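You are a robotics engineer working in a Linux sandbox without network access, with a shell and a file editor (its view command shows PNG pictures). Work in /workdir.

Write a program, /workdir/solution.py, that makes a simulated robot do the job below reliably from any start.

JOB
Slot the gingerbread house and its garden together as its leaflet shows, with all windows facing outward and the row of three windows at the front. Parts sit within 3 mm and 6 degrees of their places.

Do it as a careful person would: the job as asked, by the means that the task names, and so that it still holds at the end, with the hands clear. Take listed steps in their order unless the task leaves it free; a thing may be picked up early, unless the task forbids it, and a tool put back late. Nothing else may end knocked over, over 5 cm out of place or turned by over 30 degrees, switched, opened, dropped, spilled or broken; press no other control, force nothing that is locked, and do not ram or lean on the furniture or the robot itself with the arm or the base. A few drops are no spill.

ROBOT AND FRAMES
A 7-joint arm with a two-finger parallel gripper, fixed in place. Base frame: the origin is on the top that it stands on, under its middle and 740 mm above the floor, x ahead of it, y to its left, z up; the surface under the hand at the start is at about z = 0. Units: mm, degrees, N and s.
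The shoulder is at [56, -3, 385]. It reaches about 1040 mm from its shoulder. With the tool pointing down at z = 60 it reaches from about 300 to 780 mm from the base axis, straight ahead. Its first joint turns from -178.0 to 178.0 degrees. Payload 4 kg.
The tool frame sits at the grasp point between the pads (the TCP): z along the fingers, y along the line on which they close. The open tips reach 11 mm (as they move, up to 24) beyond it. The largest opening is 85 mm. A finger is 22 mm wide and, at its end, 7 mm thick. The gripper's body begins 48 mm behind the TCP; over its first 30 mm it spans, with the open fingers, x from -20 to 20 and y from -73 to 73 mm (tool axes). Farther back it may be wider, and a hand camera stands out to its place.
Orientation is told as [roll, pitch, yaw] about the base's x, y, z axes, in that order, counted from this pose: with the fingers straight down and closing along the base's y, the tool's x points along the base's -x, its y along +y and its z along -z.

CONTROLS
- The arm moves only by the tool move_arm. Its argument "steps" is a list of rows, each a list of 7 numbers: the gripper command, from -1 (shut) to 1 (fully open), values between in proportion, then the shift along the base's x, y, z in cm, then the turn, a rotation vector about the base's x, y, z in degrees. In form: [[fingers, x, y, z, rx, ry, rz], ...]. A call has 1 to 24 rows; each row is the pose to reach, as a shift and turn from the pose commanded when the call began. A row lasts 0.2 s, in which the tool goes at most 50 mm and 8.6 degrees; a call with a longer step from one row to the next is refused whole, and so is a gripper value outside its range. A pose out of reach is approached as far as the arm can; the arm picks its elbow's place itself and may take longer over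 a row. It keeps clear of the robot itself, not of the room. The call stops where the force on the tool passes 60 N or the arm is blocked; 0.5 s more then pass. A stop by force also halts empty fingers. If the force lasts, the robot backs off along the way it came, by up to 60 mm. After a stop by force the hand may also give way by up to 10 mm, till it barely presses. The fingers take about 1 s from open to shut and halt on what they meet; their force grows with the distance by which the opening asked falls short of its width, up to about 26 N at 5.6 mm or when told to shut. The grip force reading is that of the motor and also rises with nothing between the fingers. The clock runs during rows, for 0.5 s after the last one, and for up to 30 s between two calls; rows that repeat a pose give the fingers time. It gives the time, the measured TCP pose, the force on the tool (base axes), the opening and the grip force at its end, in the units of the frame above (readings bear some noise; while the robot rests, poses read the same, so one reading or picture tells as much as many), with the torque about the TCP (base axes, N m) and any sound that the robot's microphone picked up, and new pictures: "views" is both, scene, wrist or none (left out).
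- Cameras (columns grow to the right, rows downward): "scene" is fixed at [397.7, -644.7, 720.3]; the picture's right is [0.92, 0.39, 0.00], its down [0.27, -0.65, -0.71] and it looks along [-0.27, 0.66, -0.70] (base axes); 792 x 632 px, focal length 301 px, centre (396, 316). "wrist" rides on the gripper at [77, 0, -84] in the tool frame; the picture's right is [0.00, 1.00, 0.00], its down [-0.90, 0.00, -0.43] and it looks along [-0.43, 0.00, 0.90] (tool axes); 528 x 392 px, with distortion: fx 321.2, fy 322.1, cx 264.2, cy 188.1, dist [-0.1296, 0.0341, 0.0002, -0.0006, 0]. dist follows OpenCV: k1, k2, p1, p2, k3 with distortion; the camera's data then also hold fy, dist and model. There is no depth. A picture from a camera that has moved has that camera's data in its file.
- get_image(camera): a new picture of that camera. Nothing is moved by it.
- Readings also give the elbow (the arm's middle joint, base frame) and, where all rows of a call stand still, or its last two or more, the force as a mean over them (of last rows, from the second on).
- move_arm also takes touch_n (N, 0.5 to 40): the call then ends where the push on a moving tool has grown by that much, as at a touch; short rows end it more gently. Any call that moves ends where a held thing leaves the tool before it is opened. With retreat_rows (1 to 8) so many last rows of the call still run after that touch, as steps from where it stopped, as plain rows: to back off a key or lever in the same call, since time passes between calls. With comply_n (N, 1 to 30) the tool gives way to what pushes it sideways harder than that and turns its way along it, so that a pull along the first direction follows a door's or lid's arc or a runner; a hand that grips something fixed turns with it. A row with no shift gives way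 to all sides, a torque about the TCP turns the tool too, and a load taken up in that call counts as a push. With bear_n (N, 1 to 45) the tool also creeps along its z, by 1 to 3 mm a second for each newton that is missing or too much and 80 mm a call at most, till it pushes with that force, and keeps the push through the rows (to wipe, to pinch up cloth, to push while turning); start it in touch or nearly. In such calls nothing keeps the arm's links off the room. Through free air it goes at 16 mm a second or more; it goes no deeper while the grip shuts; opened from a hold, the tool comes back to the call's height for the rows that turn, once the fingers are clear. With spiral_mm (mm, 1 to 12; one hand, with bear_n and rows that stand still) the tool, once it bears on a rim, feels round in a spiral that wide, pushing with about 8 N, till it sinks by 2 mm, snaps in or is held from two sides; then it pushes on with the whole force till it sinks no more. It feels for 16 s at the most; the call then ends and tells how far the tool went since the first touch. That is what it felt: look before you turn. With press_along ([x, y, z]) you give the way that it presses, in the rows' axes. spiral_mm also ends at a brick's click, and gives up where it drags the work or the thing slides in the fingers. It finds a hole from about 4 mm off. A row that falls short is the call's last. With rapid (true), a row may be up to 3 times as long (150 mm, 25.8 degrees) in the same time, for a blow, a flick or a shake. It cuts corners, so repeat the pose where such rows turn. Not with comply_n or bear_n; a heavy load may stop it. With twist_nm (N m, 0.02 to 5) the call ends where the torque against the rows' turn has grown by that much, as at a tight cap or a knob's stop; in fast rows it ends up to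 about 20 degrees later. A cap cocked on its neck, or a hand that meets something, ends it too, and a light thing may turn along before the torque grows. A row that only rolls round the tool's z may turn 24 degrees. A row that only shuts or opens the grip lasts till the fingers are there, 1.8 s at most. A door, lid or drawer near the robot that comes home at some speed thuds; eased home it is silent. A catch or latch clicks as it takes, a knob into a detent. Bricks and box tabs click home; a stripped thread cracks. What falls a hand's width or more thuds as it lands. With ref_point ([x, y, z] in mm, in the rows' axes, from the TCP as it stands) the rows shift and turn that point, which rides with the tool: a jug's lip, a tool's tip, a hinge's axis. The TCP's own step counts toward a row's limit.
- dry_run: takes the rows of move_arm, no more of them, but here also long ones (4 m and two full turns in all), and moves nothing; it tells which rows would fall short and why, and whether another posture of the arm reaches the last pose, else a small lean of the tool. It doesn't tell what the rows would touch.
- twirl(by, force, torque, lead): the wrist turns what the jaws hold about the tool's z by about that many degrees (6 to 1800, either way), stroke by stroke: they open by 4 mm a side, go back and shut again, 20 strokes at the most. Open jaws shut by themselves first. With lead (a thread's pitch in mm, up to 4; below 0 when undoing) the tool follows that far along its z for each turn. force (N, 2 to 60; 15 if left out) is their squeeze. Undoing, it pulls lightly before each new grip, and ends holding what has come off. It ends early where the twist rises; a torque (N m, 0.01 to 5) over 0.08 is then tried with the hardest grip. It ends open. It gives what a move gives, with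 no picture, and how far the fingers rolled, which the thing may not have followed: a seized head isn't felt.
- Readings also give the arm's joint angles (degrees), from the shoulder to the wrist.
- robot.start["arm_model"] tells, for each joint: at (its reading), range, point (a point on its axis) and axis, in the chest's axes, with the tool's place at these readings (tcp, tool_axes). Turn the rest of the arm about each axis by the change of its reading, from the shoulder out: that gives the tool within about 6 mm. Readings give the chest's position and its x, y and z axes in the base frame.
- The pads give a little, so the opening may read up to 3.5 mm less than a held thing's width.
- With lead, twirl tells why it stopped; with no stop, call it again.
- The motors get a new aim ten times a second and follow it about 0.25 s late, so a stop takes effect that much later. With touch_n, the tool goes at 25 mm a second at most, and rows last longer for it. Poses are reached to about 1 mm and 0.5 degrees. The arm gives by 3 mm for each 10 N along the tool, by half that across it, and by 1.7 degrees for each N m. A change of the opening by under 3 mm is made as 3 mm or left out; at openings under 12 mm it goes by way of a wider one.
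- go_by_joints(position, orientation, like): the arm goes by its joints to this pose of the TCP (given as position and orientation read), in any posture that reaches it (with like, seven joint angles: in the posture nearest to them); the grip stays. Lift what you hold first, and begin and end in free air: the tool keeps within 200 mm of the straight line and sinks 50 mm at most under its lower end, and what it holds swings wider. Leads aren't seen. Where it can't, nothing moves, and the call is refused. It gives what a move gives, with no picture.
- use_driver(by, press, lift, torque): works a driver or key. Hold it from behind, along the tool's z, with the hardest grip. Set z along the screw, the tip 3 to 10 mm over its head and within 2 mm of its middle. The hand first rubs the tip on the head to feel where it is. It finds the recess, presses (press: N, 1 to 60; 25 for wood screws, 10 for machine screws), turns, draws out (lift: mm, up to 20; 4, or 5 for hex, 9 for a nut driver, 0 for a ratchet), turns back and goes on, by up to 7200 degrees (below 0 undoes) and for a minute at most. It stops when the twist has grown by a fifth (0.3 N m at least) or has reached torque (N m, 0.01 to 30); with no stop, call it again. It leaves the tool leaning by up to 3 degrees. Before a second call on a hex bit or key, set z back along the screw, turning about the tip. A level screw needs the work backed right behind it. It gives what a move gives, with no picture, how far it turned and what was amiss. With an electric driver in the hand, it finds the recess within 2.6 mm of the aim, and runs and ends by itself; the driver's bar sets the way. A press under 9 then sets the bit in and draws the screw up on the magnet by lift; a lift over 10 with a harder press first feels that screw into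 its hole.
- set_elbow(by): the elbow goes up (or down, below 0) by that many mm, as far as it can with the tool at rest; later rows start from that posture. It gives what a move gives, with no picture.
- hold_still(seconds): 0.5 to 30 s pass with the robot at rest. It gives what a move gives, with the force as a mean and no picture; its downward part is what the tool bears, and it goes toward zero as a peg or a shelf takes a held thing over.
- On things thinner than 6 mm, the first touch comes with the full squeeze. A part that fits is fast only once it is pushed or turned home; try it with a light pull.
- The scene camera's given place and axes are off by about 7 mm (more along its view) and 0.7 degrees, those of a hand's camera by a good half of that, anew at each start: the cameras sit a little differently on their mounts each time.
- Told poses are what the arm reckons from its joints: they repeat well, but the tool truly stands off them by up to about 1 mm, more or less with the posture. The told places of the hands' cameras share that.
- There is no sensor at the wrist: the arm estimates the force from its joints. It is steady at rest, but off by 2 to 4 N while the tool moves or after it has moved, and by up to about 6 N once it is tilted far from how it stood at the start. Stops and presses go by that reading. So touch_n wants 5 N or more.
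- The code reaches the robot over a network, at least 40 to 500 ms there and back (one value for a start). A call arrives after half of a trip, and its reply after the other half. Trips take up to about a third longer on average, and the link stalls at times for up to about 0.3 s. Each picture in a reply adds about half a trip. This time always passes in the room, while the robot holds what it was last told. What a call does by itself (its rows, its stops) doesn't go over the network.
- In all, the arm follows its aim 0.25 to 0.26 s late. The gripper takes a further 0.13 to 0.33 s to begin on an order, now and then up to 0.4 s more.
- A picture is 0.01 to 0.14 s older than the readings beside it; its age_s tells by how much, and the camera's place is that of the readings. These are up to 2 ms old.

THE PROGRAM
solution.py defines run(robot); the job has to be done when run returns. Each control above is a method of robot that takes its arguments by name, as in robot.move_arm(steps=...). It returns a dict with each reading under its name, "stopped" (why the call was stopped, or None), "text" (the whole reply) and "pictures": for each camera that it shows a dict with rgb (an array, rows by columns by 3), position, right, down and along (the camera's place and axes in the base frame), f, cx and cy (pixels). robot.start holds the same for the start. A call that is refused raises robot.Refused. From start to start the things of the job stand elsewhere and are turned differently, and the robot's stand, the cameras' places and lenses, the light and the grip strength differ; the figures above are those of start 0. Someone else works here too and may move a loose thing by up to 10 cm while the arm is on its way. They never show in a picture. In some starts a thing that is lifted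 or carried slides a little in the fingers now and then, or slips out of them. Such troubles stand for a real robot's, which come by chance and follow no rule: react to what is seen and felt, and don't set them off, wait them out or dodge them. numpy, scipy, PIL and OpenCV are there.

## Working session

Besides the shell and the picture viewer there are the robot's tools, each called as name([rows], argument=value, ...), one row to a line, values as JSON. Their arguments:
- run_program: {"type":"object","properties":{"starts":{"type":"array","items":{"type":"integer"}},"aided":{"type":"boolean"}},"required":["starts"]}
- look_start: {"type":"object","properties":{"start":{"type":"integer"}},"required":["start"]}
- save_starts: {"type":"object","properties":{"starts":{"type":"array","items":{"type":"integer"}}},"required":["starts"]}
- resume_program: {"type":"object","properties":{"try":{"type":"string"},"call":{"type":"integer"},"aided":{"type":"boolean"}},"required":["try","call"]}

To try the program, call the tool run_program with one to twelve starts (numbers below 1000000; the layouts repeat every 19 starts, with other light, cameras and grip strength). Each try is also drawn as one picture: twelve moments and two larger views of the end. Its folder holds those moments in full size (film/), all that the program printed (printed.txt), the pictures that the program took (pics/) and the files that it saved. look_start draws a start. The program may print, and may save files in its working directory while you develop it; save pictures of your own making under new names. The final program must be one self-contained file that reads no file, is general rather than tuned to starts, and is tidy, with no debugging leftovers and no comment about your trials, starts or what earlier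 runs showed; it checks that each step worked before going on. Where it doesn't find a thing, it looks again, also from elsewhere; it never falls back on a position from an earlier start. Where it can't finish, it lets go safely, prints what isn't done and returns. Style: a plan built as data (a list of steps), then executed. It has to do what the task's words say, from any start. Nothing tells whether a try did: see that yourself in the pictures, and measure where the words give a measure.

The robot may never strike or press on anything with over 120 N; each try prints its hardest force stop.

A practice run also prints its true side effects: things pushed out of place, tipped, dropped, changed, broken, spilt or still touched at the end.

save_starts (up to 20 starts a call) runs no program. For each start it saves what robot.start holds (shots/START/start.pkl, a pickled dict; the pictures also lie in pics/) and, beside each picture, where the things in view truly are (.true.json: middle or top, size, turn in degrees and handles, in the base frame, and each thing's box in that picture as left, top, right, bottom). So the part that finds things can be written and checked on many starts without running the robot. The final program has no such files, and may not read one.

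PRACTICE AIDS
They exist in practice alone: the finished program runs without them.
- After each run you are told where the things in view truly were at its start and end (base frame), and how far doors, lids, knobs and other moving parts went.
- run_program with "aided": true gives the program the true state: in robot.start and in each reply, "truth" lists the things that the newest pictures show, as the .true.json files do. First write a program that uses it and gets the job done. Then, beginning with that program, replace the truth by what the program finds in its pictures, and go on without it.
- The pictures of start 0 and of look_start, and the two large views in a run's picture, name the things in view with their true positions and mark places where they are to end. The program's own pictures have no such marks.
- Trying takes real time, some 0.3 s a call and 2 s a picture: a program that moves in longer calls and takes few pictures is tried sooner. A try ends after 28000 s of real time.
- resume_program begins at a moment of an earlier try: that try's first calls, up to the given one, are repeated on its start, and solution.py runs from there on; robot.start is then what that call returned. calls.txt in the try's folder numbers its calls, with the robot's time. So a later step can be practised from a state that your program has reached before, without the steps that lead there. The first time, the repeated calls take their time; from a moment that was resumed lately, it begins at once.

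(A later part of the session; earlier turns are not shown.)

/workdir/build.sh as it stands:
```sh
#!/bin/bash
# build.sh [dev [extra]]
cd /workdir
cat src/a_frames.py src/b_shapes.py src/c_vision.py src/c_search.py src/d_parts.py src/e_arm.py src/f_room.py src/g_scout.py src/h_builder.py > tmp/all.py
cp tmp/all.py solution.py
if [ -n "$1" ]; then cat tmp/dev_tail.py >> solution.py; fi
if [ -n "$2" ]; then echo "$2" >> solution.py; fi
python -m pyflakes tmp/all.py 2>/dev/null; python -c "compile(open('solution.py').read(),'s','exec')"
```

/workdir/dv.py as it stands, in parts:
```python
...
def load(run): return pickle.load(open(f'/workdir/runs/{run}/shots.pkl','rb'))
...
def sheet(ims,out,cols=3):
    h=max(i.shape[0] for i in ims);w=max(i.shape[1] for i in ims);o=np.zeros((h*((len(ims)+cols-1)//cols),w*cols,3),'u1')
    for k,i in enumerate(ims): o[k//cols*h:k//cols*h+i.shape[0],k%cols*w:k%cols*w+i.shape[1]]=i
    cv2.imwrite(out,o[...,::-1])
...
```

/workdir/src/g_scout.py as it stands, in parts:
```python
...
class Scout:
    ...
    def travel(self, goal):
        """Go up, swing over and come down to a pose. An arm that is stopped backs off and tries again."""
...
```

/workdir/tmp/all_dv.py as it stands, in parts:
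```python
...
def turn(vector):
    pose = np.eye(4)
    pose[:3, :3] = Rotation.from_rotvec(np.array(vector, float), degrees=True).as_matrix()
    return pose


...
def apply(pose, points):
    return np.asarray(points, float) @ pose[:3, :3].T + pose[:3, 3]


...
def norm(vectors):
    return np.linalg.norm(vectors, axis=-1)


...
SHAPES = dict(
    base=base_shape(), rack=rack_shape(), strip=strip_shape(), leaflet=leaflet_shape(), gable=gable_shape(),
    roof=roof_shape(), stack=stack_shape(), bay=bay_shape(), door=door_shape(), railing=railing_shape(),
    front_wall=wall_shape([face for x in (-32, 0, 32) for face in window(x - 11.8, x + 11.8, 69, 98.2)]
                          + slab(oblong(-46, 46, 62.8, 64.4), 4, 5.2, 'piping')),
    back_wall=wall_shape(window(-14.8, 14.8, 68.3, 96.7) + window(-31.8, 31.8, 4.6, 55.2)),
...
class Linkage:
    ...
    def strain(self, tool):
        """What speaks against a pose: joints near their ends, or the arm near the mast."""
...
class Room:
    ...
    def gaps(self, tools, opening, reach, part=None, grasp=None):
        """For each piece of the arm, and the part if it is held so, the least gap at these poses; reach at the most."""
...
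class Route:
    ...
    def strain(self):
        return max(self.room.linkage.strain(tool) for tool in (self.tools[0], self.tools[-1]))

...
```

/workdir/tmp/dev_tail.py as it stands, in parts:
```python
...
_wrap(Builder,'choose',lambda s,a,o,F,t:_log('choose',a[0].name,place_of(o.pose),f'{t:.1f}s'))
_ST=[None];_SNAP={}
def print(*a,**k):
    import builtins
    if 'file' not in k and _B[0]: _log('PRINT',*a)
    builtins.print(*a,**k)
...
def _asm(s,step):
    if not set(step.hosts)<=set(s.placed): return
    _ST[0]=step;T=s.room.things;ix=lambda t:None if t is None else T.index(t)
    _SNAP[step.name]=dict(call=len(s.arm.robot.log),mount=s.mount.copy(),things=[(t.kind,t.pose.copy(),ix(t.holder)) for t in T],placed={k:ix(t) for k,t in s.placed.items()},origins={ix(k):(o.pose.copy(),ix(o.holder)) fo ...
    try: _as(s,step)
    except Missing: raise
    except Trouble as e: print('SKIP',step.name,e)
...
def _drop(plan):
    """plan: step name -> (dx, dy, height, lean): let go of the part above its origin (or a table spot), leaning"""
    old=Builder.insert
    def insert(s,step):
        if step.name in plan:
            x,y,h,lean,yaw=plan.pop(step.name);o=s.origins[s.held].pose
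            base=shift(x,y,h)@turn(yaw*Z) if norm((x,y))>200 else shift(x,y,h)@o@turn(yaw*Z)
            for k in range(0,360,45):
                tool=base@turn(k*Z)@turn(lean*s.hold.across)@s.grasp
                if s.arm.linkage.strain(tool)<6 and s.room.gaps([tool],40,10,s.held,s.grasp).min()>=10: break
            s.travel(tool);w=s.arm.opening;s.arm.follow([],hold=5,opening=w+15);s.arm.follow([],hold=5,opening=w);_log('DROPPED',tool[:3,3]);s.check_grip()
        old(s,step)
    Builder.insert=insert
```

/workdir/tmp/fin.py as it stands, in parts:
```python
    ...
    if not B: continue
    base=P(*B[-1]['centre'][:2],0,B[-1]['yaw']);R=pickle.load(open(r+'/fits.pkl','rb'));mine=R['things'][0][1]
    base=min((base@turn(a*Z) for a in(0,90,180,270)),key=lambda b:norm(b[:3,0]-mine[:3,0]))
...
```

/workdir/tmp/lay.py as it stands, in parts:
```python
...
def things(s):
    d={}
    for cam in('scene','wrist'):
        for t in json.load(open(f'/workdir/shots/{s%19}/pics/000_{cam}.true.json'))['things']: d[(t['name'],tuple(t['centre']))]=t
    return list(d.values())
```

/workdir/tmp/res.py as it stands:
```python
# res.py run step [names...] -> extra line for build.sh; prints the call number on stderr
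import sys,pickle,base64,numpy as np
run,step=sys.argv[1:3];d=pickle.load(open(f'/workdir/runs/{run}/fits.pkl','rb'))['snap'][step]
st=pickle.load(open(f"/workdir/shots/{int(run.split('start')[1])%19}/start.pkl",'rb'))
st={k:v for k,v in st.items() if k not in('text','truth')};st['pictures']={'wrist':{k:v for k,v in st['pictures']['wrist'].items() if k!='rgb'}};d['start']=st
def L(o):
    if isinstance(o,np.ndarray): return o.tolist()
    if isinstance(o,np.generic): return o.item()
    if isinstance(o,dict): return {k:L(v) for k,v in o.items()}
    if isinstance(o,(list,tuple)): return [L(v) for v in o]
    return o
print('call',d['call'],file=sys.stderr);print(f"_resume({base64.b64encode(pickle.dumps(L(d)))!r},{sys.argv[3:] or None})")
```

```bash
cd /workdir; sed -i "s/;mine=R\['things'\]\[0\]\[1\]/\n    if not R['things']: continue\n    mine=R['things'][0][1]/" tmp/fin.py; python tmp/fin.py 030 | cut -c1-200; grep -c "ENTER False" runs/030*/dev.txt | tr '\n' ' '; echo; grep -B3 "ENTER False" runs/030*/dev.txt | cut -c1-200; grep -h "search" runs/030*/dev.txt | awk '{q=substr($4,1,4); if (q<0.58 && $3!="base") print $3, q}' | sort | uniq -c | awk '{printf "%s:%s x%s  ",$2,$3,$1}'
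```

```text
bay window    0 1 0/0 | 1 2 0/0 | 0 2 0/0 | 0 2 0/0 | 0 2 0/0 | 0 1 0/0 | 0 1 0/0 | 1 1 0/0 | 0 1 0/0 | 0 1 0/0
door          0 2 0/0 | 0 2 0/0 | 0 2 0/0 | -1 2 0/0 | 1 1 0/0 | 0 1 0/0 | 0 1 0/0 | 0 1 0/0 | 0 1 0/0 | -1 1 0/0
left gable    0 1 0/0 | 0 0 0/0 | 0 1 0/0 | 0 2 0/0 | 1 1 0/0 | 0 1 0/0 | 0 1 0/0 | 0 0 0/0 | -1 1 0/0 | 1 1 0/0
right gable   0 2 0/0 | 0 1 0/0 | -1 1 0/0 | 0 1 0/0 | 1 1 0/0 | 0 1 0/0 | 0 1 0/0 | 1 0 0/0 | 0 1 0/0 | 0 1 0/0
back wall     0 2 1/0 | 1 1 1/0 | 0 0 1/0 | 1 1 1/0 | 2 1 1/0 | 1 1 1/0 | 0 0 1/0 | 1 0 1/0 | -1 1 1/0 | 1 1 1/0
front wall    0 3 1/0 | 1 2 1/0 | -1 2 1/0 | 0 2 1/0 | 1 2 1/0 | 1 2 1/0 | 0 2 1/0 | 1 0 1/0 | -1 2 1/0 | 0 2 1/0
back roof     0 3 -1/38 | -1 2 -1/38 | -1 2 -1/38 | 1 3 -1/38 | 2 2 -1/38 | 0 2 -1/38 | 0 2 -1/38 | 1 2 -1/38 | 0 2 -1/38 | 0 2 -1/38
front roof    -1 0 -1/38 | 0 0 -1/38 | -1 0 -1/38 | 1 0 -1/38 | 1 0 -1/38 | 0 0 -1/38 | 0 0 -1/38 | 0 -1 -1/38 | -1 -1 -1/38 | 0 0 -1/38
left stack    0 0 0/0 | 1 0 0/0 | 0 0 0/0 | 0 2 0/0 | 1 1 0/0 | 1 0 0/0 | 0 0 0/0 | 2 0 0/0 | -1 0 0/0 | 1 1 0/0
right stack   0 2 0/0 | 0 1 0/0 | 0 1 0/0 | 0 1 0/0 | 1 1 0/0 | 1 1 0/0 | 0 1 0/0 | 1 1 0/0 | 0 1 0/0 | 0 1 0/0
left pot      0 0 0/0 | 1 -1 0/0 | 0 0 0/0 | 1 1 0/0 | 1 1 0/0 | 0 0 0/0 | 1 0 0/0 | 1 0 0/0 | -1 0 0/0 | 1 1 0/0
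right pot     0 2 0/0 | 0 0 0/0 | 0 1 0/0 | 1 1 0/0 | 2 1 0/0 | 0 0 0/0 | 0 1 0/0 | 1 1 0/0 | 0 1 0/0 | -1 1 0/0
trunk         0 0 0/0 | 1 1 0/0 | -1 2 0/0 | 0 3 0/0 | 0 2 0/0 | 0 1 0/0 | -1 1 0/0 | 0 1 0/0 | -1 0 0/0 | -1 1 0/0
crown         0 1 0/0 | 0 1 0/0
left railing  0 0 -1/0 | 1 1 -1/0 | -1 2 -1/0 | -1 2 -1/0 | 0 1 -1/0 | 0 1 -1/0 | 0 0 -1/0 | -1 1 -1/0 | 0 1 -1/0 | 0 0 -1/0
right railing 0 2 -1/0 | 1 1 -1/0 | 0 1 -1/0 | -1 1 -1/0 | 0 1 -1/0 | 0 1 -1/0 | 0 0 -1/0 | 0 0 -1/0 | 0 1 -1/0 | 0 0 -1/0
pillar box    
lamp post     1 2 0/0 | 0 1 1/0
runs/030_start54/dev.txt:1 runs/030_start55/dev.txt:1 runs/030_start61/dev.txt:0 runs/030_start63/dev.txt:5 runs/030_start64/dev.txt:0 runs/030_start65/dev.txt:0 runs/030_start66/dev.txt:2 runs/030_start67/dev.txt:1 runs/030_start68/dev.txt:0 runs/030_start69/dev.txt:0 runs/030_start70/dev.txt:0 runs/030_start71/dev.txt:0 
runs/030_start54/dev.txt-[598|227|1169]   held raili0.82/54 [-0.16  0.27  0.16  0.64  0.11 -0.29] F 5.3 h 14.4 Wz 0.5
runs/030_start54/dev.txt-[598|227|1169]   seat base0.87/415 off [ 0.48 -0.1  14.25  0.11  0.02  0.24]
runs/030_start54/dev.txt-[599|228|1170]   held raili0.76/60 [-0.44  0.08  0.36  0.43  0.18 -0.15] F 5.3 h 9.7 Wz 3.6
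runs/030_start54/dev.txt:[599|228|1170]   ENTER False
--
runs/030_start55/dev.txt-[122|41|260]   held door0.87/45 [ 0.01 -0.03 -0.1  -0.5   0.08  0.08] F 3.8 h 14.6 Wz -0.3
runs/030_start55/dev.txt-[122|41|260]   seat base0.88/511 off [ 0.23 -0.07 14.67  0.58  0.13  0.37]
runs/030_start55/dev.txt-[123|42|262]   held door0.33/40 [-0.35 -0.62  0.51 -0.81 -0.31  0.1 ] F 4.5 h 9.0 Wz 0.8 SLID 0.81 [ 0.28 -0.43  1.63 -0.57  4.69 -0.06]
runs/030_start55/dev.txt:[123|42|262]   ENTER False
--
runs/030_start63/dev.txt-[90|31|230]   seat base0.97/427 off [ 0.32 -0.2  14.24  0.15 -0.03  0.7 ]
runs/030_start63/dev.txt-[91|32|232]   held bay0.88/92 [-0.25  0.34 -0.09  0.32  0.63 -1.14] F 1.9 h 7.7 Wz 2.0
runs/030_start63/dev.txt-[92|33|234]   held bay0.48/85 [ 0.09 -0.38 -0.46 -0.1   0.26  0.18] F 1.9 h 4.8 Wz 1.4 SLID 0.92 [-3.91  0.24  4.72 -0.08  7.92 -1.59]
runs/030_start63/dev.txt:[92|33|234]   ENTER False
--
runs/030_start63/dev.txt-[564|227|1228]   held raili0.87/47 [-0.14 -0.6   0.24 -0.06  0.16  0.09] F 3.9 h 14.8 Wz -0.7
runs/030_start63/dev.txt-[564|227|1228]   seat base0.89/438 off [-0.21 -0.04 14.76 -0.45  0.33  0.12]
runs/030_start63/dev.txt-[565|228|1230]   held raili0.75/51 [-0.88 -0.06  0.84  0.62  0.12 -0.17] F 4.6 h 9.4 Wz 4.3
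runs/030_start63/dev.txt:[565|228|1230]   ENTER False
--
runs/030_start63/dev.txt-[568|231|1236]   held raili0.66/46 [ 0.09 -0.19 -0.28  0.14 -0.13 -0.28] F 3.6 h 13.8 Wz 0.4
runs/030_start63/dev.txt-[568|231|1236]   seat base0.89/439 off [ 0.01  0.7  13.94 -0.33  0.05  0.21]
runs/030_start63/dev.txt-[569|232|1238]   held raili0.66/51 [-1.07 -0.22  0.99  0.32  0.08 -0.11] F 3.9 h 9.0 Wz 1.1
runs/030_start63/dev.txt:[569|232|1238]   ENTER False
--
runs/030_start63/dev.txt-[571|234|1243]   held raili0.64/46 [-0.26 -0.11  0.17  0.38  0.   -0.23] F 3.8 h 14.0 Wz 0.3
runs/030_start63/dev.txt-[571|234|1243]   seat base0.89/425 off [-0.28 -0.6  13.86  0.45 -0.02  0.26]
runs/030_start63/dev.txt-[572|235|1244]   held raili0.68/51 [-1.07 -0.02  0.91  0.56 -0.02 -0.29] F 4.0 h 9.2 Wz 2.1
runs/030_start63/dev.txt:[572|235|1244]   ENTER False
--
runs/030_start63/dev.txt-[575|238|1251]   held raili0.83/45 [-1.06 -0.26  0.82  0.22 -0.1  -0.21] F 3.8 h 14.6 Wz -0.2
runs/030_start63/dev.txt-[575|238|1251]   seat base0.93/434 off [ 0.5  -0.16 14.59  0.29 -0.14  0.27]
runs/030_start63/dev.txt-[576|239|1253]   held raili0.25/52 [ 0.03 -0.14 -0.    0.31 -0.   -0.31] F 4.1 h 10.5 Wz 2.1 SLID 0.76 [-0.26 -0.    2.25  0.5  -0.61 -0.42]
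runs/030_start63/dev.txt:[576|239|1253]   ENTER False
--
runs/030_start66/dev.txt-[147|52|315]   held gable0.82/201 [ 0.23  0.46 -0.69  0.09 -0.27  0.8 ] F 2.3 h 15.0 Wz 1.0
runs/030_start66/dev.txt-[147|52|315]   seat base0.79/448 off [-0.11 -0.01 14.89  0.21  0.38  0.05]
runs/030_start66/dev.txt-[148|53|317]   held gable0.77/183 [ 0.84  0.47  1.31  0.09 -0.51  0.79] F 2.9 h 10.7 Wz 5.6
runs/030_start66/dev.txt:[148|53|317]   ENTER False
--
runs/030_start66/dev.txt-[536|214|1045]   held raili0.88/44 [-0.3   0.78  0.04  0.08  0.37 -0.41] F 2.5 h 14.8 Wz 2.3
runs/030_start66/dev.txt-[536|214|1045]   seat base0.91/413 off [ 0.14 -0.28 14.82  0.17  0.21 -0.55]
runs/030_start66/dev.txt-[537|215|1046]   held raili0.73/50 [-0.92  0.72  0.64  0.15  0.04 -0.2 ] F 3.1 h 9.2 Wz 5.7
runs/030_start66/dev.txt:[537|215|1046]   ENTER False
--
runs/030_start67/dev.txt-[115|41|240]   held door0.53/52 [ 0.11  0.25  0.06 -0.19 -0.15  0.18] F 3.5 h 14.4 Wz -1.0 best 0.63 [-0.13 -0.3   0.71 -0.4   1.16  0.01]
runs/030_start67/dev.txt-[115|41|240]   seat base0.98/440 off [ 0.04  0.46 14.17  0.56 -0.14  0.12]
runs/030_start67/dev.txt-[116|42|242]   held door0.25/38 [-0.21 -0.64  0.35 -0.94 -0.17  0.55] F 3.6 h 10.5 Wz -1.7 SLID 0.77 [-1.05  0.42  2.88  0.5   7.54 -0.03]
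runs/030_start67/dev.txt:[116|42|242]   ENTER False
bay:0.22 x1  leaflet:0.12 x1  leaflet:0.34 x1  leaflet:0.36 x1  leaflet:0.43 x1  leaflet:0.44 x1  leaflet:0.50 x1  leaflet:0.51 x1  leaflet:0.54 x1  pot:0.50 x1  pot:0.52 x1  rack:0.38 x1  rack:0.40 x1  rack:0.51 x1  rack:0.52 x2  rack:0.53 x1  rack:0.54 x1  
```

```bash
cd /workdir; for f in $(grep -l "slipped out" runs/0[12]*/dev.txt runs/030*/dev.txt); do echo == $f; grep -B5 "slipped out" $f | cut -c1-170 | head -8; done; echo; grep -h -A1 "squeeze.*23.4$" runs/02[2-6]*/dev.txt runs/030*/dev.txt | grep squeeze | awk '{print $7}' | sort -n | uniq -c | tr '\n' ' '; echo; grep "SLID" runs/02[2-6]*/dev.txt runs/030*/dev.txt | sed 's/runs\///; s/\/dev.txt//' | awk '{print}' | sed -E 's/\[[-0-9. ]+\] F/F/' | cut -c1-150
```

```text
== runs/023_start19/dev.txt
[1255|421|2647]   track pilla0.92/96 [ 0.18 -0.04  1.27  0.25  0.11  0.52]
[1256|422|2649]   track pilla0.92/148 [ 0.14 -0.36  1.7   0.16  0.08 -0.54]
[1257|422|2652]   squeeze 1.3 4.3 24.0 tilt 1 23.4
[1257|423|2652]   STOP move_arm stopped in row 5: the held thing left the tool; the commanded pose is now the measured one [-3.3, 1.1, 1.4] 22.0 0.1
[1259|424|2654]   held pilla0.11/115 [ 0.08  0.37  0.16  0.39 -0.25  0.02] F 0.1 h -2.1 Wz 1.2 SLID 0.53 [  3.69   0.28 -16.15  -0.57   4.47  -0.09]
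[1262|425|2661]  ! see_held it has slipped out of the fingers [('pillar_box', 0.02), ('pillar_box', 0.01), ('pillar_box', 0.03), ('pillar_box', 0.03), ('pillar_box', 0.02
[1262|425|2661] PRINT pillar box: it has slipped out of the fingers
== runs/023_start37/dev.txt
[265|107|636]   ENTER False
[266|108|639]   held roof0.57/362 [-0.02 -0.17  0.19 -0.19  0.06  0.09] F 0.0 h 15.3 Wz -0.7 best 0.57 [-0.02 -0.19  0.21 -0.24  0.06  0.1 ]
[266|108|639] PRINT back roof: it has slid in the fingers
[267|108|642]   refused go_by_joints it found no way there; nothing moved
[269|108|649]   refused go_by_joints it found no way there; nothing moved
[273|110|660]  ! see_held it has slipped out of the fingers [('roof', 0.03), ('roof', 0.02), ('roof', 0.03), ('roof', 0.02), ('roof', 0.02)]
[273|110|660]  ! put_back it has slipped out of the fingers [('roof', 0.03), ('roof', 0.02), ('roof', 0.03), ('roof', 0.02), ('roof', 0.02)]
[273|110|660] SKIP back roof it has slipped out of the fingers
== runs/026_start55/dev.txt
[581|244|1150]   track pilla0.88/147 [-0.12  0.09  0.27 -0.17 -0.15 -1.78]
[582|245|1152]   track pilla0.80/148 [ 0.03 -0.04  0.06 -0.11 -0.16 -0.81]
[583|245|1154]   squeeze 1.3 5.0 23.6 tilt 30 23.4
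[584|246|1155]   held pilla0.73/131 [ 0.2   0.3   0.46  0.1  -0.23  0.17] F 5.1 h 14.4 Wz -1.3
[585|246|1156]   STOP go_by_joints the held thing left the tool; the commanded pose is now the measured one [0.0, 0.2, -0.8] 22.1 0.1
[591|246|1167] PRINT pillar box: it has slipped out of the fingers
== runs/028_start55/dev.txt
[11|3|1154]   track pilla0.94/148 [ 0.77  0.14 -0.13 -0.06 -0.01  3.59]
[12|4|1156]   track pilla0.84/147 [-0.74 -0.1   0.25 -0.11 -0.06 -4.42]
[13|4|1158]   squeeze 1.3 4.8 24.0 tilt 30 23.4
[14|5|1160]   held pilla0.71/133 [ 0.12  0.17  0.43 -0.12 -0.11  0.15] F 5.2 h 14.4 Wz -1.4
[15|5|1161]   STOP go_by_joints the held thing left the tool; the commanded pose is now the measured one [1.9, 0.7, -1.6] 22.1 0.1
[20|5|1171] PRINT pillar box: it has slipped out of the fingers

      1 -20      18 0       1 1       2 10       1 11       3 20       2 21       3 30 
023_start19:[245|97|517]   held front0.51/104 F 3.7 h 43.0 Wz -1.0 SLID 0.83 [ 0.21 -0.4  -0.65 -0.2  -1.51  0.06]
023_start19:[275|115|588]   held roof0.03/480 F 2.4 h 1.8 Wz 0.8 SLID 0.56 [-0.07  1.13  0.86 14.94  0.1   0.33]
023_start19:[1259|424|2654]   held pilla0.11/115 F 0.1 h -2.1 Wz 1.2 SLID 0.53 [  3.69   0.28 -16.15  -0.57   4.47  -0.09]
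023_start21:[266|110|618]   held roof0.04/481 F 2.0 h 2.8 Wz 3.3 SLID 0.51 [-0.42  1.78  2.26 17.92 -0.3   1.05]
023_start21:[580|261|1336]   held pilla0.08/123 F 4.7 h 36.5 Wz 0.9 SLID 0.94 [-8.75  3.18 -8.24 -1.71 -3.1   0.04]
023_start29:[358|149|886]   held stack0.10/155 F 1.8 h 42.0 Wz 0.3 SLID 0.93 [-0.03 -0.32 -2.36 -0.39 -0.86  0.22]
023_start37:[259|101|618]   held roof0.46/547 F 0.8 h 13.5 Wz -0.1 SLID 0.68 [ 0.26 -2.24 -1.61 -2.61  0.27 -0.2 ]
023_start37:[264|106|633]   held roof0.08/546 F 0.3 h 8.3 Wz -0.4 SLID 0.68 [ 0.04 -1.25  0.37  5.16 -0.    0.04]
023_start37:[265|107|636]   held roof0.01/520 F 0.9 h 4.5 Wz -0.8 SLID 0.7 [ 0.08  1.33  0.5  17.86 -0.08  0.02]
026_start52:[583|235|1323]   held lamp0.02/100 F 3.7 h 16.7 Wz 1.0 SLID 0.87 [-6.38 -3.07  2.66 -2.69  3.01 -0.01]
026_start54:[426|174|884]   held pot0.67/43 F 1.7 h 5.9 Wz 0.3 SLID 0.89 [ 0.56 -0.57  0.99  0.44 -0.48  0.04]
026_start55:[511|206|1004]   held raili0.62/46 F 5.3 h 29.9 Wz 0.9 SLID 0.82 [ 9.87  1.15 15.1  -0.2   1.36 -1.53]
026_start55:[517|209|1017]   held raili0.42/58 F 5.2 h 12.2 Wz -0.6 SLID 0.64 [  9.68  -0.95   1.46  -1.01 -18.07   0.72]
026_start55:[524|216|1034]   held raili0.48/55 F 4.8 h 14.2 Wz 7.3 SLID 0.76 [-11.     0.24  -1.01   0.88  -3.23   0.37]
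026_start55:[525|217|1036]   held raili0.34/41 F 6.0 h 9.8 Wz 0.8 SLID 0.85 [-5.58  0.18  3.53  0.84  1.56 -0.38]
026_start55:[559|233|1095]   held raili0.66/50 F 3.5 h 15.0 Wz 0.6 SLID 0.87 [ 1.19  0.77  0.92  0.65  0.04 -1.19]
026_start58:[263|108|598]   held front0.54/143 F 4.8 h 17.6 Wz 0.1 SLID 0.87 [ 1.16 -0.23 -0.93 -0.36 -0.27 -0.  ]
026_start59:[572|236|1273]   held lamp0.14/89 F 3.5 h 5.1 Wz 4.7 SLID 0.73 [-1.4  -1.84  5.01 -1.14  1.11  0.18]
026_start61:[187|65|401]   held back_0.56/149 F 2.4 h 134.1 Wz -0.9 SLID 0.85 [ 8.57 -0.61 -5.24 -0.57 -2.91 -0.46]
026_start61:[487|194|1007]   held raili0.55/83 F 2.9 h 30.6 Wz 0.4 SLID 0.77 [-7.04  0.28  5.27  0.01  7.9   0.06]
026_start61:[493|200|1022]   held raili0.40/39 F 2.9 h 13.8 Wz -0.9 SLID 0.73 [ 2.17 -0.97 -0.34 -1.16  1.21  0.42]
026_start61:[498|205|1034]   held raili0.46/38 F 2.5 h 9.2 Wz -1.1 SLID 0.74 [ 3.56 -0.07 -4.84 -1.2  -1.98 -0.58]
026_start61:[507|214|1055]   held raili0.40/34 F 2.9 h -0.2 Wz 1.0 SLID 0.63 [-0.99  0.44  0.16  1.18  7.53 -0.63]
026_start61:[514|218|1070]   held raili0.54/35 F 2.5 h -1.9 Wz -0.4 SLID 0.74 [ 1.14  0.49 -0.86 -0.31 -0.16  0.77]
026_start62:[230|89|483]   held front0.64/146 F 3.2 h 19.6 Wz 0.0 SLID 0.84 [-1.75  0.14  1.67 -0.08  0.42 -0.12]
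026_start62:[458|180|908]   held crown0.67/46 F 3.0 h -4.3 Wz -0.6 SLID 0.91 [-2.25  0.1   1.15  0.31  0.32 -0.87]
030_start55:[123|42|262]   held door0.33/40 F 4.5 h 9.0 Wz 0.8 SLID 0.81 [ 0.28 -0.43  1.63 -0.57  4.69 -0.06]
030_start55:[124|43|264]   held door0.54/50 F 4.9 h 15.7 Wz -0.3 SLID 0.95 [ 0.06  0.11 -0.43 -0.29 -3.66  0.04]
030_start63:[92|33|234]   held bay0.48/85 F 1.9 h 4.8 Wz 1.4 SLID 0.92 [-3.91  0.24  4.72 -0.08  7.92 -1.59]
030_start63:[93|34|236]   held bay0.44/96 F 2.2 h 14.1 Wz -0.3 SLID 1.0 [ 3.83 -0.68 -3.92 -0.2  -6.26  1.66]
030_start63:[147|54|372]   held door0.49/48 F 3.7 h 10.3 Wz 0.6 SLID 0.92 [-2.23  0.04 -4.36  0.23 -1.09 -0.28]
030_start63:[576|239|1253]   held raili0.25/52 F 4.1 h 10.5 Wz 2.1 SLID 0.76 [-0.26 -0.    2.25  0.5  -0.61 -0.42]
030_start65:[524|211|1057]   held pilla0.35/140 F 5.8 h 14.2 Wz 0.1 SLID 0.82 [ 1.52 -0.17 -0.99 -0.01  0.52  0.06]
030_start67:[116|42|242]   held door0.25/38 F 3.6 h 10.5 Wz -1.7 SLID 0.77 [-1.05  0.42  2.88  0.5   7.54 -0.03]
```

```bash
cd /workdir; grep -A12 "choose pillar" runs/030_start55/dev.txt | cut -c1-150; grep -A12 "choose pillar" runs/030_start65/dev.txt | cut -c1-150; cat tmp/mv.py; python tmp/mv.py 030_start54 030_start55 030_start61 030_start63 030_start65 030_start66 030_start67 030_start68 030_start70 030_start71 2>&1 | cut -c1-400
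```

```text
[560|234|1111] choose pillar box [562.82 682.34  47.7 ] 0.1s
[563|235|1121]   track pilla0.94/49 [ 0.31  0.51 -0.04  0.34 -0.21  1.3 ]
[568|236|1141]   track pilla0.96/104 [-0.39  0.47  0.56  0.02  0.33 -1.34]
[569|237|1143]   track pilla0.82/148 [ 0.05 -0.18  0.4  -0.12 -0.14 -1.58]
[570|238|1144]   track pilla0.85/148 [ 0.27  0.23  0.35 -0.03 -0.12  4.14]
[571|239|1146]   track pilla0.79/148 [-0.16 -0.09  0.62  0.04  0.13 -2.28]
[572|239|1148]   squeeze 1.3 4.8 24.0 tilt 30 23.4
[573|240|1150]   held pilla0.68/133 [-0.05  0.05  0.84  0.03 -0.41  0.19] F 5.1 h 15.3 Wz 0.5
[576|241|1159]   held pilla0.68/133 [-0.21 -0.14  0.64 -0.2   0.02 -0.01] F 5.0 h 45.1 Wz -0.2
[576|241|1159]   seat base0.77/394 off [-0.67  0.51 44.72  0.17  0.25 -0.  ]
[577|242|1160]   held pilla0.66/134 [ 0.   -0.18  0.7  -0.08 -0.14  0.19] F 4.9 h 15.0 Wz 0.9
[577|242|1160]   seat base0.70/421 off [ 0.28 -1.08 14.99 -0.14 -0.1   0.23]
[578|243|1162]   held pilla0.73/135 [ 0.   -0.18  0.75 -0.04 -0.08  0.28] F 5.6 h 13.8 Wz -0.1
[509|204|1023] choose pillar box [367.16 728.11 148.95] 0.1s
[513|205|1036]   track pilla0.96/68 [-1.54 -0.13  0.08 -0.36  0.05 -5.83]
[516|206|1040]   track pilla0.96/112 [ 0.74 -0.4   0.89 -0.08  0.29  0.67]
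[517|207|1042]   track pilla0.72/163 [ 0.55  0.05  1.43  0.01  0.26 -3.06]
[518|208|1043]   track pilla0.80/159 [-0.12 -0.09  1.25  0.11  0.26 -0.45]
[519|208|1046]   squeeze 1.3 5.0 24.0 tilt 20 23.4
[520|209|1047]   held pilla0.68/141 [ 0.56 -0.17 -0.11  0.15 -0.08  0.07] F 5.5 h 15.3 Wz -3.2
[523|210|1055]   held pilla0.81/141 [ 0.58 -0.16 -0.61  0.06 -0.72 -0.22] F 5.9 h 43.8 Wz 1.1
[523|210|1055]   seat base0.85/368 off [ 0.05  0.19 43.26  0.18 -0.5  -0.33]
[524|211|1057]   held pilla0.35/140 [ 1.58 -0.62  0.49 -0.54 -1.72  0.45] F 5.8 h 14.2 Wz 0.1 SLID 0.82 [ 1.52 -0.17 -0.99 -0.01  0.52  0.06]
[524|211|1057]   seat base0.80/372 off [ 1.15 -0.5  14.61 -0.26  0.81  0.45]
[525|212|1059]   held pilla0.79/139 [ 0.04 -0.13  0.04 -0.1  -0.02  0.17] F 5.7 h 14.1 Wz 0.1
[525|212|1059]   seat base0.82/377 off [ 0.57  0.37 14.15 -0.01 -0.24  0.64]
# true displacements of things between pictures: free (not near the tool) and in the tool's frame
exec(open('/workdir/dv.py').read())
for name in sys.argv[1:]:
    S=load(name);print('==',name);known=[]
    for i,s in enumerate(S):
        T=tool_pose(s);used=set()
        for t in s.get('truth',[]):
            c=np.array(t['centre']);loc=apply(inv(T),c);held=s['grasp_force']>.5 and 3<s['width']<45 and norm(loc[:2])<45 and loc[2]<110
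            cand=[k for k in known if k['name']==t['name'] and id(k) not in used]
            def d(k): return min(norm(k['c']-c),norm(k['loc']-loc) if k['held'] else 1e9)
            k=min(cand,key=d) if cand else None
            two=any(w in t['name'] for w in('gable','roof','stack','pot','railing'))
            if k is None or (two and len([q for q in known if q['name']==t['name']])<2 and d(k)>30):
                k=dict(name=t['name'],c=c,loc=loc,held=held,i=i,tilt=t.get('tilt'));known.append(k)
            elif held and k['held'] and i==k['i']+1:
                if norm(loc-k['loc'])>1.9 and norm(c-k['c'])>1.9: print(i,t['name'],'SLIDE',loc-k['loc'],'z',c[2],'tilt',k['tilt'],t.get('tilt'),'F',s['grasp_force'])
            elif not held and not k['held'] and norm(c-k['c'])>3.5: print(i,f"(last {k['i']})",t['name'],'MOVED',k['c'],c-k['c'],'tilt',k['tilt'],t.get('tilt'))
            used.add(id(k));k.update(c=c,loc=loc,held=held,i=i,tilt=t.get('tilt'))
== 030_start54
130 (last 129) gingerbread roof MOVED [701. 158.  14.] [-62.   9.   0.] tilt 0 0
== 030_start55
== 030_start61
== 030_start63
160 (last 159) chimney stack MOVED [720.  70.  15.] [-1.  0. 24.] tilt 0 0
== 030_start65
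== 030_start66
53 gingerbread gable SLIDE [-0.68  0.25 -3.14] z 113.0 tilt 0 0 F 2.9
== 030_start67
== 030_start68
== 030_start70
== 030_start71
```

```bash
cd /workdir; sed -i 's/^    except Missing: raise$/    except Missing as e:\n        if _DROPS: print("SKIP",step.name,e);[s.room.things.remove(t) for t in s.room.things[:] if t.lost]\n        else: raise/; s/^_ST=\[None\];_SNAP={}/_ST=[None];_SNAP={};_DROPS=[]/; s/^    old=Builder.insert$/    old=Builder.insert;_DROPS.append(1)/' tmp/dev_tail.py
./build.sh dev "$(python tmp/res.py 030_start71 'bay window' 'bay window' 'door' 'left gable' 'left stack' 'left pot' 'trunk' 'crown' 'left railing' 'lamp post')
_drop({'bay window':(510,390,45,55,0),'door':(510,390,45,35,45),'left stack':(510,390,45,60,90),'left pot':(510,390,45,40,0),'trunk':(510,390,45,30,90),'crown':(510,390,45,30,0),'left railing':(510,390,45,25,135),'lamp post':(505,390,40,20,0)})"
```

```text
call 68
```

resume_program(try="030_start71", call=68, aided=true)

```text
start 71: the program ran to its end; ended at 836 s after 402 calls; force stops 0; side effects: gb board broken; picture: runs/031_start71/film.png
truly, at the start (base frame, mm): gingerbread base middle [331.0, 289.0, 12.0], turned 86.0 degrees; gingerbread gable middle [256.0, -133.0, 95.0], turned 83.0 degrees; gingerbread gable middle [275.0, 22.0, 95.0], turned 83.0 degrees; gingerbread front wall middle [350.0, -147.0, 60.0], turned 83.0 degrees; gingerbread back wall middle [369.0, 12.0, 60.0], turned 83.0 degrees; gingerbread roof middle [356.0, 524.0, 14.0], turned 94.0 degrees; chimney stack middle [484.0, 484.0, 15.0], turned 70.0 degrees; wafer chimney pot middle [313.0, 633.0, 15.0], turned 104.0 degrees; biscuit railing middle [511.0, -186.0, 24.0], turned 83.0 degrees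; gingerbread roof middle [216.0, 560.0, 14.0], turned 88.0 degrees; chimney stack middle [533.0, 286.0, 15.0], turned 1.0 degrees; wafer chimney pot middle [462.0, 626.0, 15.0], turned 105.0 degrees; biscuit railing middle [523.0, -87.0, 24.0], turned 83.0 degrees; iced biscuit door middle [535.0, 12.0, 39.0], turned 83.0 degrees; gingerbread bay window middle [495.0, 696.0, 28.0], turned 17.0 degrees; tree trunk biscuit middle [442.0, -133.0, 43.0], turned 83.0 degrees
truly, at the end (base frame, mm): gingerbread base middle [391.0, 245.0, 9.0], turned 73.0 degrees; gingerbread gable middle [337.0, 205.0, 99.0], turned 163.0 degrees; gingerbread back wall middle [369.0, 12.0, 60.0], turned 83.0 degrees; gingerbread roof middle [356.0, 524.0, 14.0], turned 94.0 degrees; chimney stack middle [484.0, 485.0, 15.0], turned 67.0 degrees; wafer chimney pot middle [313.0, 633.0, 15.0], turned 104.0 degrees; biscuit railing middle [511.0, -186.0, 24.0], turned 83.0 degrees; chimney stack middle [527.0, 362.0, 15.0], turned -175.0 degrees; wafer chimney pot middle [462.0, 626.0, 15.0], turned 105.0 degrees; biscuit railing middle [523.0, -87.0, 24.0], turned 83.0 degrees; iced biscuit door middle [482.0, 443.0, 4.0], turned -147.0 degrees; gingerbread bay window middle [408.0, 217.0, 37.0], turned 73.0 degrees; tree trunk biscuit middle [442.0, -133.0, 43.0], turned 83.0 degrees; tree crown biscuit middle [455.0, -24.0, 34.0], turned 83.0 degrees; liquorice lamp post middle [277.0, 723.0, 55.0], turned 85.0 degrees; narrow shelf middle [245.0, -725.0, 5.0], turned 90.0 degrees
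bay window: the arm doesn't get through
bay window: the base isn't where it was
door: it has slipped out of the fingers
door: the hand has no room to take it and put it in
door: the hand has no room to take it and put it in
door: the hand has no room to take it and put it in
door: the hand has no room to take it and put it in
SKIP door the door wouldn't go in
left stack: it has slipped out of the fingers
SKIP left stack a stack is nowhere to be seen
                                               ~~~~~~~^^^
ValueError: Thing(kind='stack', pose=array([[  0.71,   0.71,   0.  , 509.89],
       [ -0.71,   0.71,   0.  , 390.13],
       [  0.  ,   0.  ,   1.  ,   0.  ],
       [  0.  ,   0.  ,   0.  ,   1.  ]]), holder=None, lost=True) is not in list

placed 2 calls 398 pics 119 sim 835.6 real 700 cpu 38
```

```bash
cd /workdir; cut -c1-200 runs/031_start71/dev.txt | grep -v "  held\|  seat" | head -90; tail -5 runs/031_start71/printed.txt | cut -c1-300
```

```text
[0|-1|124] choose bay window [496.49 696.91  16.1 ] 0.0s
[4|0|137]   track bay0.95/119 [-0.81 -0.75  0.53 -0.09 -0.19  0.25]
[4|0|137]   track pilla0.97/46 [-0.41  1.05  0.15  0.04 -0.02 -2.55]
[4|0|137]   track pot0.84/46 [-0.59 -0.42 -0.03  0.2  -0.05 -0.82]
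[4|0|137]   track pot0.95/32 [-0.7  -0.27 -0.    0.12 -0.14 -0.59]
[4|0|137]   trim 2.51
[7|1|141]   track bay0.94/219 [-0.31  0.35  0.49  0.27 -0.24  0.74]
[8|2|143]   track bay0.88/303 [-0.18  0.2   0.05  0.23 -0.11 -0.34]
[9|3|145]   track bay0.93/300 [ 0.03  0.39  0.15  0.39 -0.02  0.39]
[20|3|156]   squeeze 0.9 1.2 37.9 tilt 30 38
[23|4|163]   refused go_by_joints it found no way there; nothing moved
[42|7|194] PRINT bay window: the arm doesn't get through
[50|11|213]   ENTER True
[52|11|217]   PUT BACK
[52|11|217] choose bay window [494.91 696.29  17.  ] 0.0s
[55|12|221]   track bay0.95/118 [ 0.3  -1.22  0.52  0.16 -0.15 -0.9 ]
[55|12|221]   track pilla0.98/48 [ 0.55 -0.55  0.08 -0.05 -0.03 -2.08]
[55|12|221]   track pot0.81/46 [-0.16  0.29 -0.05  0.33 -0.04  1.33]
[55|12|221]   track pot0.92/31 [ 0.26  0.58 -0.02  0.23 -0.12  1.95]
[55|12|221]   trim 2.54
[58|13|225]   track bay0.87/217 [-0.24  0.33  0.58  0.39 -0.18  0.53]
[59|14|227]   track bay0.90/303 [-0.15  0.28  0.15  0.41 -0.09  0.04]
[64|14|232]   squeeze 0.9 1.4 37.7 tilt 31 38
[69|16|242]  ! see_seat the base isn't where it was [('base', 0.0)]
[69|16|242] PRINT bay window: the base isn't where it was
[76|20|255]   ENTER True
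[78|20|259]   PUT BACK
[82|21|267] search base 0.83[391,245,73] 0.83[391,245,73] 0.30[391,245,-17] 1.1s
[82|21|267] choose bay window [494.94 696.04  16.54] 0.0s
[86|22|278]   track bay0.95/118 [ 0.88 -1.11  0.49  0.04 -0.21 -0.7 ]
[86|22|278]   track pilla0.99/48 [-0.04  0.49  0.03 -0.06 -0.08  0.53]
[86|22|278]   track pot0.78/47 [ 0.05 -0.15 -0.06  0.26 -0.06  2.04]
[86|22|278]   track pot0.94/33 [-0.29 -0.38  0.01  0.03 -0.08 -0.57]
[86|22|278]   trim 2.41
[89|23|282]   track bay0.96/218 [-0.22  0.26  0.53  0.23 -0.19  0.51]
[90|24|284]   track bay0.93/296 [ 0.03  0.44  0.13  0.32 -0.07 -0.21]
[91|25|286]   track bay0.92/301 [-0.28  0.2   0.03  0.62 -0.19 -0.29]
[92|26|287]   track bay0.90/303 [ 0.11 -0.21  0.09  0.42 -0.25  0.18]
[97|26|292]   squeeze 0.9 1.7 37.7 tilt 30 38
[110|36|316]   ENTER True
[115|37|323]   sits 1 views [-0.16 -0.61  1.76 -1.75 -0.1  -0.12]
[115|37|323] PLACED bay window bay0.93/102 [-0.16 -0.61  1.76 -1.75 -0.1  -0.12]
[115|37|323] choose door [535.73  11.86 -99.09] 0.0s
[118|38|327]   track door0.88/44 [ 0.06  0.66  0.07  0.92 -0.08  2.88]
[118|38|327]   track stack0.18/74 stack0.66/79 [  5.51  -5.36  -0.14   0.57  -0.07 -14.74]
[118|38|327]   trim 2.78
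[121|39|334]   track door0.97/60 [-0.28 -0.38  0.35  0.05 -0.01 -0.76]
[122|40|336]   track door0.96/92 [-0.14  0.14  0.32 -0.    0.09  0.13]
[127|40|346]   squeeze 0.8 5.8 7.9 tilt 0 8
[134|42|357] DROPPED [481.96 418.04 102.9 ]
[139|42|363] PRINT door: it has slipped out of the fingers
[142|43|368] search door 0.93[502,415,34] 0.91[501,414,-147] 0.69[465,471,33] 0.5s
[142|43|368] choose door [501.9  414.62  33.6 ] 0.7s
[145|44|375]   track door0.90/51 [-0.56  0.4   0.35  0.42  0.19 -0.11]
[145|44|375]   track stack0.94/117 stack0.51/112 [-0.62 -0.13 -0.01  0.09 -0.13 -2.4 ]
[145|44|375]  ! shunt the hand has no room to take it and put it in []
[145|44|375] PRINT door: the hand has no room to take it and put it in
[145|44|375] choose door [501.24 414.61  33.41] 0.0s
[148|45|378]   track door0.89/45 [ 0.16  0.18 -0.13  0.16 -0.23 -0.18]
[148|45|378]   track stack0.95/112 stack0.51/113 [-0.04  0.13 -0.04  0.24 -0.1  -0.18]
[148|45|378]  ! shunt the hand has no room to take it and put it in []
[148|45|378] PRINT door: the hand has no room to take it and put it in
[148|45|378] choose door [501.45 414.59  33.64] 0.0s
[151|46|382]   track door0.89/52 [-0.18  0.05 -0.16 -0.06  0.35 -0.26]
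[151|46|382]   track stack0.93/117 stack0.52/112 [ 0.11 -0.09  0.08  0.05 -0.12  0.18]
[151|46|382]  ! shunt the hand has no room to take it and put it in []
[151|46|382] PRINT door: the hand has no room to take it and put it in
[151|46|382] choose door [501.39 414.36  33.29] 0.0s
[154|47|386]   track door0.89/55 [-0.38 -0.07  0.17 -0.05  0.26 -0.1 ]
[154|47|386]   track roof0.87/421 [-0.22  0.64 -0.13 -0.12 -0.01 -0.01]
[154|47|386]   track stack0.87/108 stack0.50/115 [ 0.01 -0.06  0.14  0.34 -0.07  0.27]
[154|47|386]  ! shunt the hand has no room to take it and put it in []
[154|47|386] PRINT door: the hand has no room to take it and put it in
[154|47|386] PRINT SKIP door the door wouldn't go in
[154|47|386] choose left gable [ 254.44 -133.71  -97.22] 0.0s
[158|48|394]   track gable0.87/169 [-0.33  2.76 -0.7   0.57 -0.05  0.23]
[161|49|400]   track gable0.91/177 [ 0.46 -0.03  0.07 -0.02 -0.    0.19]
[162|50|402]   track gable0.91/272 [-0.38 -0.44  0.59 -0.13  0.08 -0.27]
[168|50|411]   squeeze 0.8 5.2 7.7 tilt 20 8
[178|57|430]   ENTER True
[183|58|440]   sits 1 views [-0.05 -0.04  1.52  0.14  0.05  0.05]
[183|58|440] PLACED left gable gable0.88/167 [-0.05 -0.04  1.52  0.14  0.05  0.05]
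[183|58|440] choose left stack [546.53 276.78  69.22] 0.2s
[187|59|446]   track stack0.36/74 stack0.94/75 [ 1.69  2.18 -0.28  0.89 -0.39  6.77]
[187|59|446]   track pot0.81/27 [ 0.58 -1.24  0.06 -0.24 -0.03 -1.06]
[190|60|450]   track stack0.94/135 [-0.07  0.03  0.01  0.09  0.12  0.15]
[191|61|453]   track stack0.98/193 [ 0.2  -0.1   0.58 -0.08  0.1   0.22]
[193|61|455]   squeeze 0.9 1.8 30.5 tilt 0 31
[199|63|466] DROPPED [533.05 366.95  64.19]
[204|63|472] PRINT left stack: it has slipped out of the fingers
       [ -0.71,   0.71,   0.  , 390.13],
       [  0.  ,   0.  ,   1.  ,   0.  ],
       [  0.  ,   0.  ,   0.  ,   1.  ]]), holder=None, lost=True) is not in list

placed 2 calls 398 pics 119 sim 835.6 real 700 cpu 38
```

View /workdir/runs/031_start71/film.png

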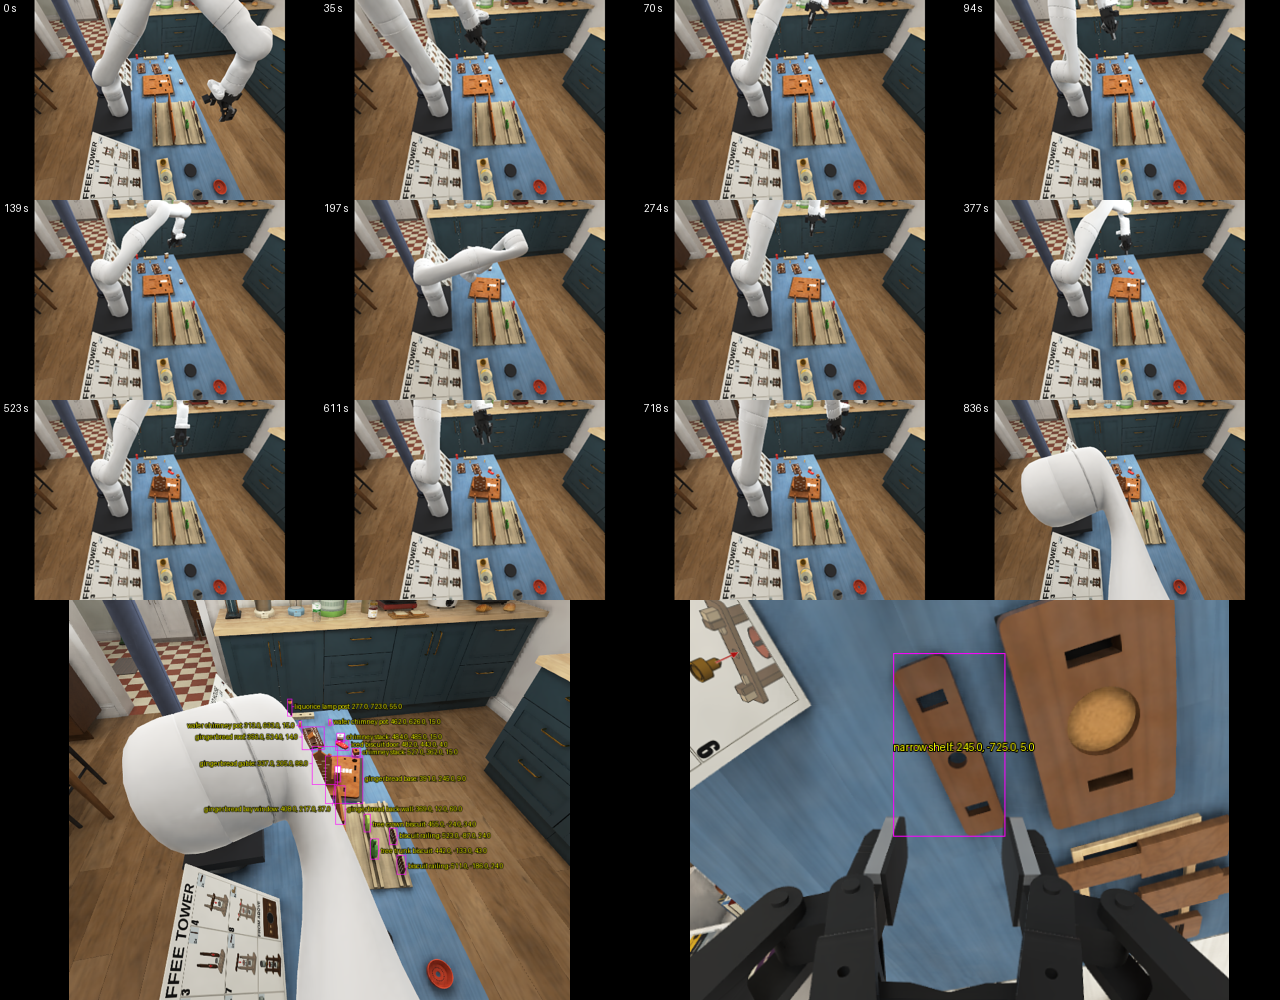

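```bash
cd /workdir; grep -A30 "left stack: it has slipped" runs/031_start71/dev.txt | cut -c1-200 | head -20; cat runs/031_start71/printed.txt | cut -c1-200 | tail -12; cat > tmp/q3.py <<'EOF'
exec(open('/workdir/dv.py').read())
S=load('031_start71');print(len(S))
for i in (64,65,66): print([(t['centre'],t['tilt'],t['yaw']) for t in S[i]['truth'] if 'stack' in t['name']])
sheet([S[i]['pictures']['wrist']['rgb'][::-1,::-1,:3] for i in (64,65,66)],'tmp/o.png',3)
EOF
python tmp/q3.py
```

```text
[204|63|472] PRINT left stack: it has slipped out of the fingers
[207|64|477] search stack 0.46[604,11,-2] 0.31[603,-2,-1] 0.24[605,-8,-83] 0.8s
[219|68|495] search stack 0.49[604,11,-88] 0.50[604,11,0] 0.30[604,-17,85] 1.1s
[235|73|524] search stack 0.32[605,-9,92] 0.09[607,411,175] 0.10[602,453,-91] 1.7s
[242|74|537]   refused go_by_joints it found no way there; nothing moved
[300|92|641] search stack 0.42[126,-242,158] 0.42[325,-642,-85] 0.38[606,-586,-98] 3.7s
[322|96|685]   refused go_by_joints it found no way there; nothing moved
[349|105|726]   refused go_by_joints it found no way there; nothing moved
[380|114|791] search stack 0.27[237,-735,-89] 0.34[606,-584,-94] 0.35[129,-242,169] 5.3s
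[398|118|836]  ! choose a stack is nowhere to be seen [('stack', 0.21), ('stack', 0.06), ('stack', 0.13), ('stack', 0.29), ('stack', 0.07)]
[398|118|836] PRINT SKIP left stack a stack is nowhere to be seen
[398|118|836] PRINT                                                ~~~~~~~^^^
ValueError: Thing(kind='stack', pose=array([[  0.71,   0.71,   0.  , 509.89],
       [ -0.71,   0.71,   0.  , 390.13],
       [  0.  ,   0.  ,   1.  ,   0.  ],
       [  0.  ,   0.  ,   0.  ,   1.  ]]), holder=None, lost=True) is not in list

[398|118|836] PRINT placed 2 calls 398 pics 119 sim 835.6 real 700 cpu 38
door: the hand has no room to take it and put it in
door: the hand has no room to take it and put it in
SKIP door the door wouldn't go in
left stack: it has slipped out of the fingers
SKIP left stack a stack is nowhere to be seen
                                               ~~~~~~~^^^
ValueError: Thing(kind='stack', pose=array([[  0.71,   0.71,   0.  , 509.89],
       [ -0.71,   0.71,   0.  , 390.13],
       [  0.  ,   0.  ,   1.  ,   0.  ],
       [  0.  ,   0.  ,   0.  ,   1.  ]]), holder=None, lost=True) is not in list

placed 2 calls 398 pics 119 sim 835.6 real 700 cpu 38
119
[([484.0, 485.0, 15.0], 0, 67.0), ([527.0, 362.0, 15.0], 180, -175.0)]
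[([484.0, 485.0, 15.0], 0, 67.0), ([527.0, 362.0, 15.0], 180, -175.0)]
[([484.0, 485.0, 15.0], 0, 67.0), ([527.0, 362.0, 15.0], 180, -175.0)]
```

```bash
cd /workdir; python - <<'EOF'
s=open('/workdir/tmp/dev_tail.py').read()
a=s.index("            for k in range(0,360,45):");b=s.index("            s.travel(tool);w=")
s=s[:a]+"""            tool=next(t for l in (lean,lean*.7,lean*.4,0) for sg in (1,-1) for k in range(0,360,45) for t in [base@turn(k*Z)@turn(sg*l*s.hold.across)@s.grasp] if s.arm.linkage.strain(t)<4 and s.room.gaps([t],40,10,s.held,s.grasp).min()>=10)
"""+s[b:]
s=s.replace('[s.room.things.remove(t) for t in s.room.things[:] if t.lost]','[(s.room.things.remove(t),s.origins.pop(t,0)) for t in s.room.things[:] if t.lost]')
s=s.replace("    _ST[0]=step;T=s.room.things;ix=lambda t:None if t is None else T.index(t)","    _ST[0]=step;T=s.room.things;ix=lambda t:T.index(t) if t in T else None")
open('/workdir/tmp/dev_tail.py','w').write(s)
EOF
cat > tmp/q4.py <<'EOF'
exec(open('/workdir/dv.py').read())
from scipy.spatial import Delaunay
for n in (54,61,63,65,66,67,68,70):
    T=pickle.load(open(f'runs/030_start{n}/fits.pkl','rb'))['snap']['bay window']['things']
    cl=np.concatenate([apply(p,SHAPES[k].cloud)[:,:2] for k,p,h in T]);H=Delaunay([p[:2,3] for k,p,h in T if k!='leaflet'])
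    G=np.mgrid[-400:900:10,-700:900:10].reshape(2,-1).T;G=G[(H.find_simplex(G)>=0)&(norm(G)>450)&(norm(G)<720)]
    d=np.array([norm(cl-g).min() for g in G]);print(n,G[d.argmax()],d.max().round())
EOF
python tmp/q4.py
```

```text
54 [710 -10] 87.0
61 [700  90] 58.0
63 [710 -30] 81.0
65 [550 360] 88.0
66 [450 540] 54.0
67 [360 590] 74.0
68 [710  80] 57.0
70 [ 620 -150] 70.0
```

```bash
cd /workdir; ./build.sh dev "$(python tmp/res.py 030_start65 'bay window' 'bay window' 'door' 'left gable' 'left stack' 'left pot' 'trunk' 'crown' 'left railing' 'lamp post')
_drop({'bay window':(535,360,25,45,0),'door':(535,360,15,25,45),'left pot':(535,360,25,40,0),'trunk':(535,360,15,25,90),'crown':(535,360,15,25,0),'left railing':(535,360,15,25,135),'lamp post':(535,360,10,15,0)})"
```

```text
call 67
```

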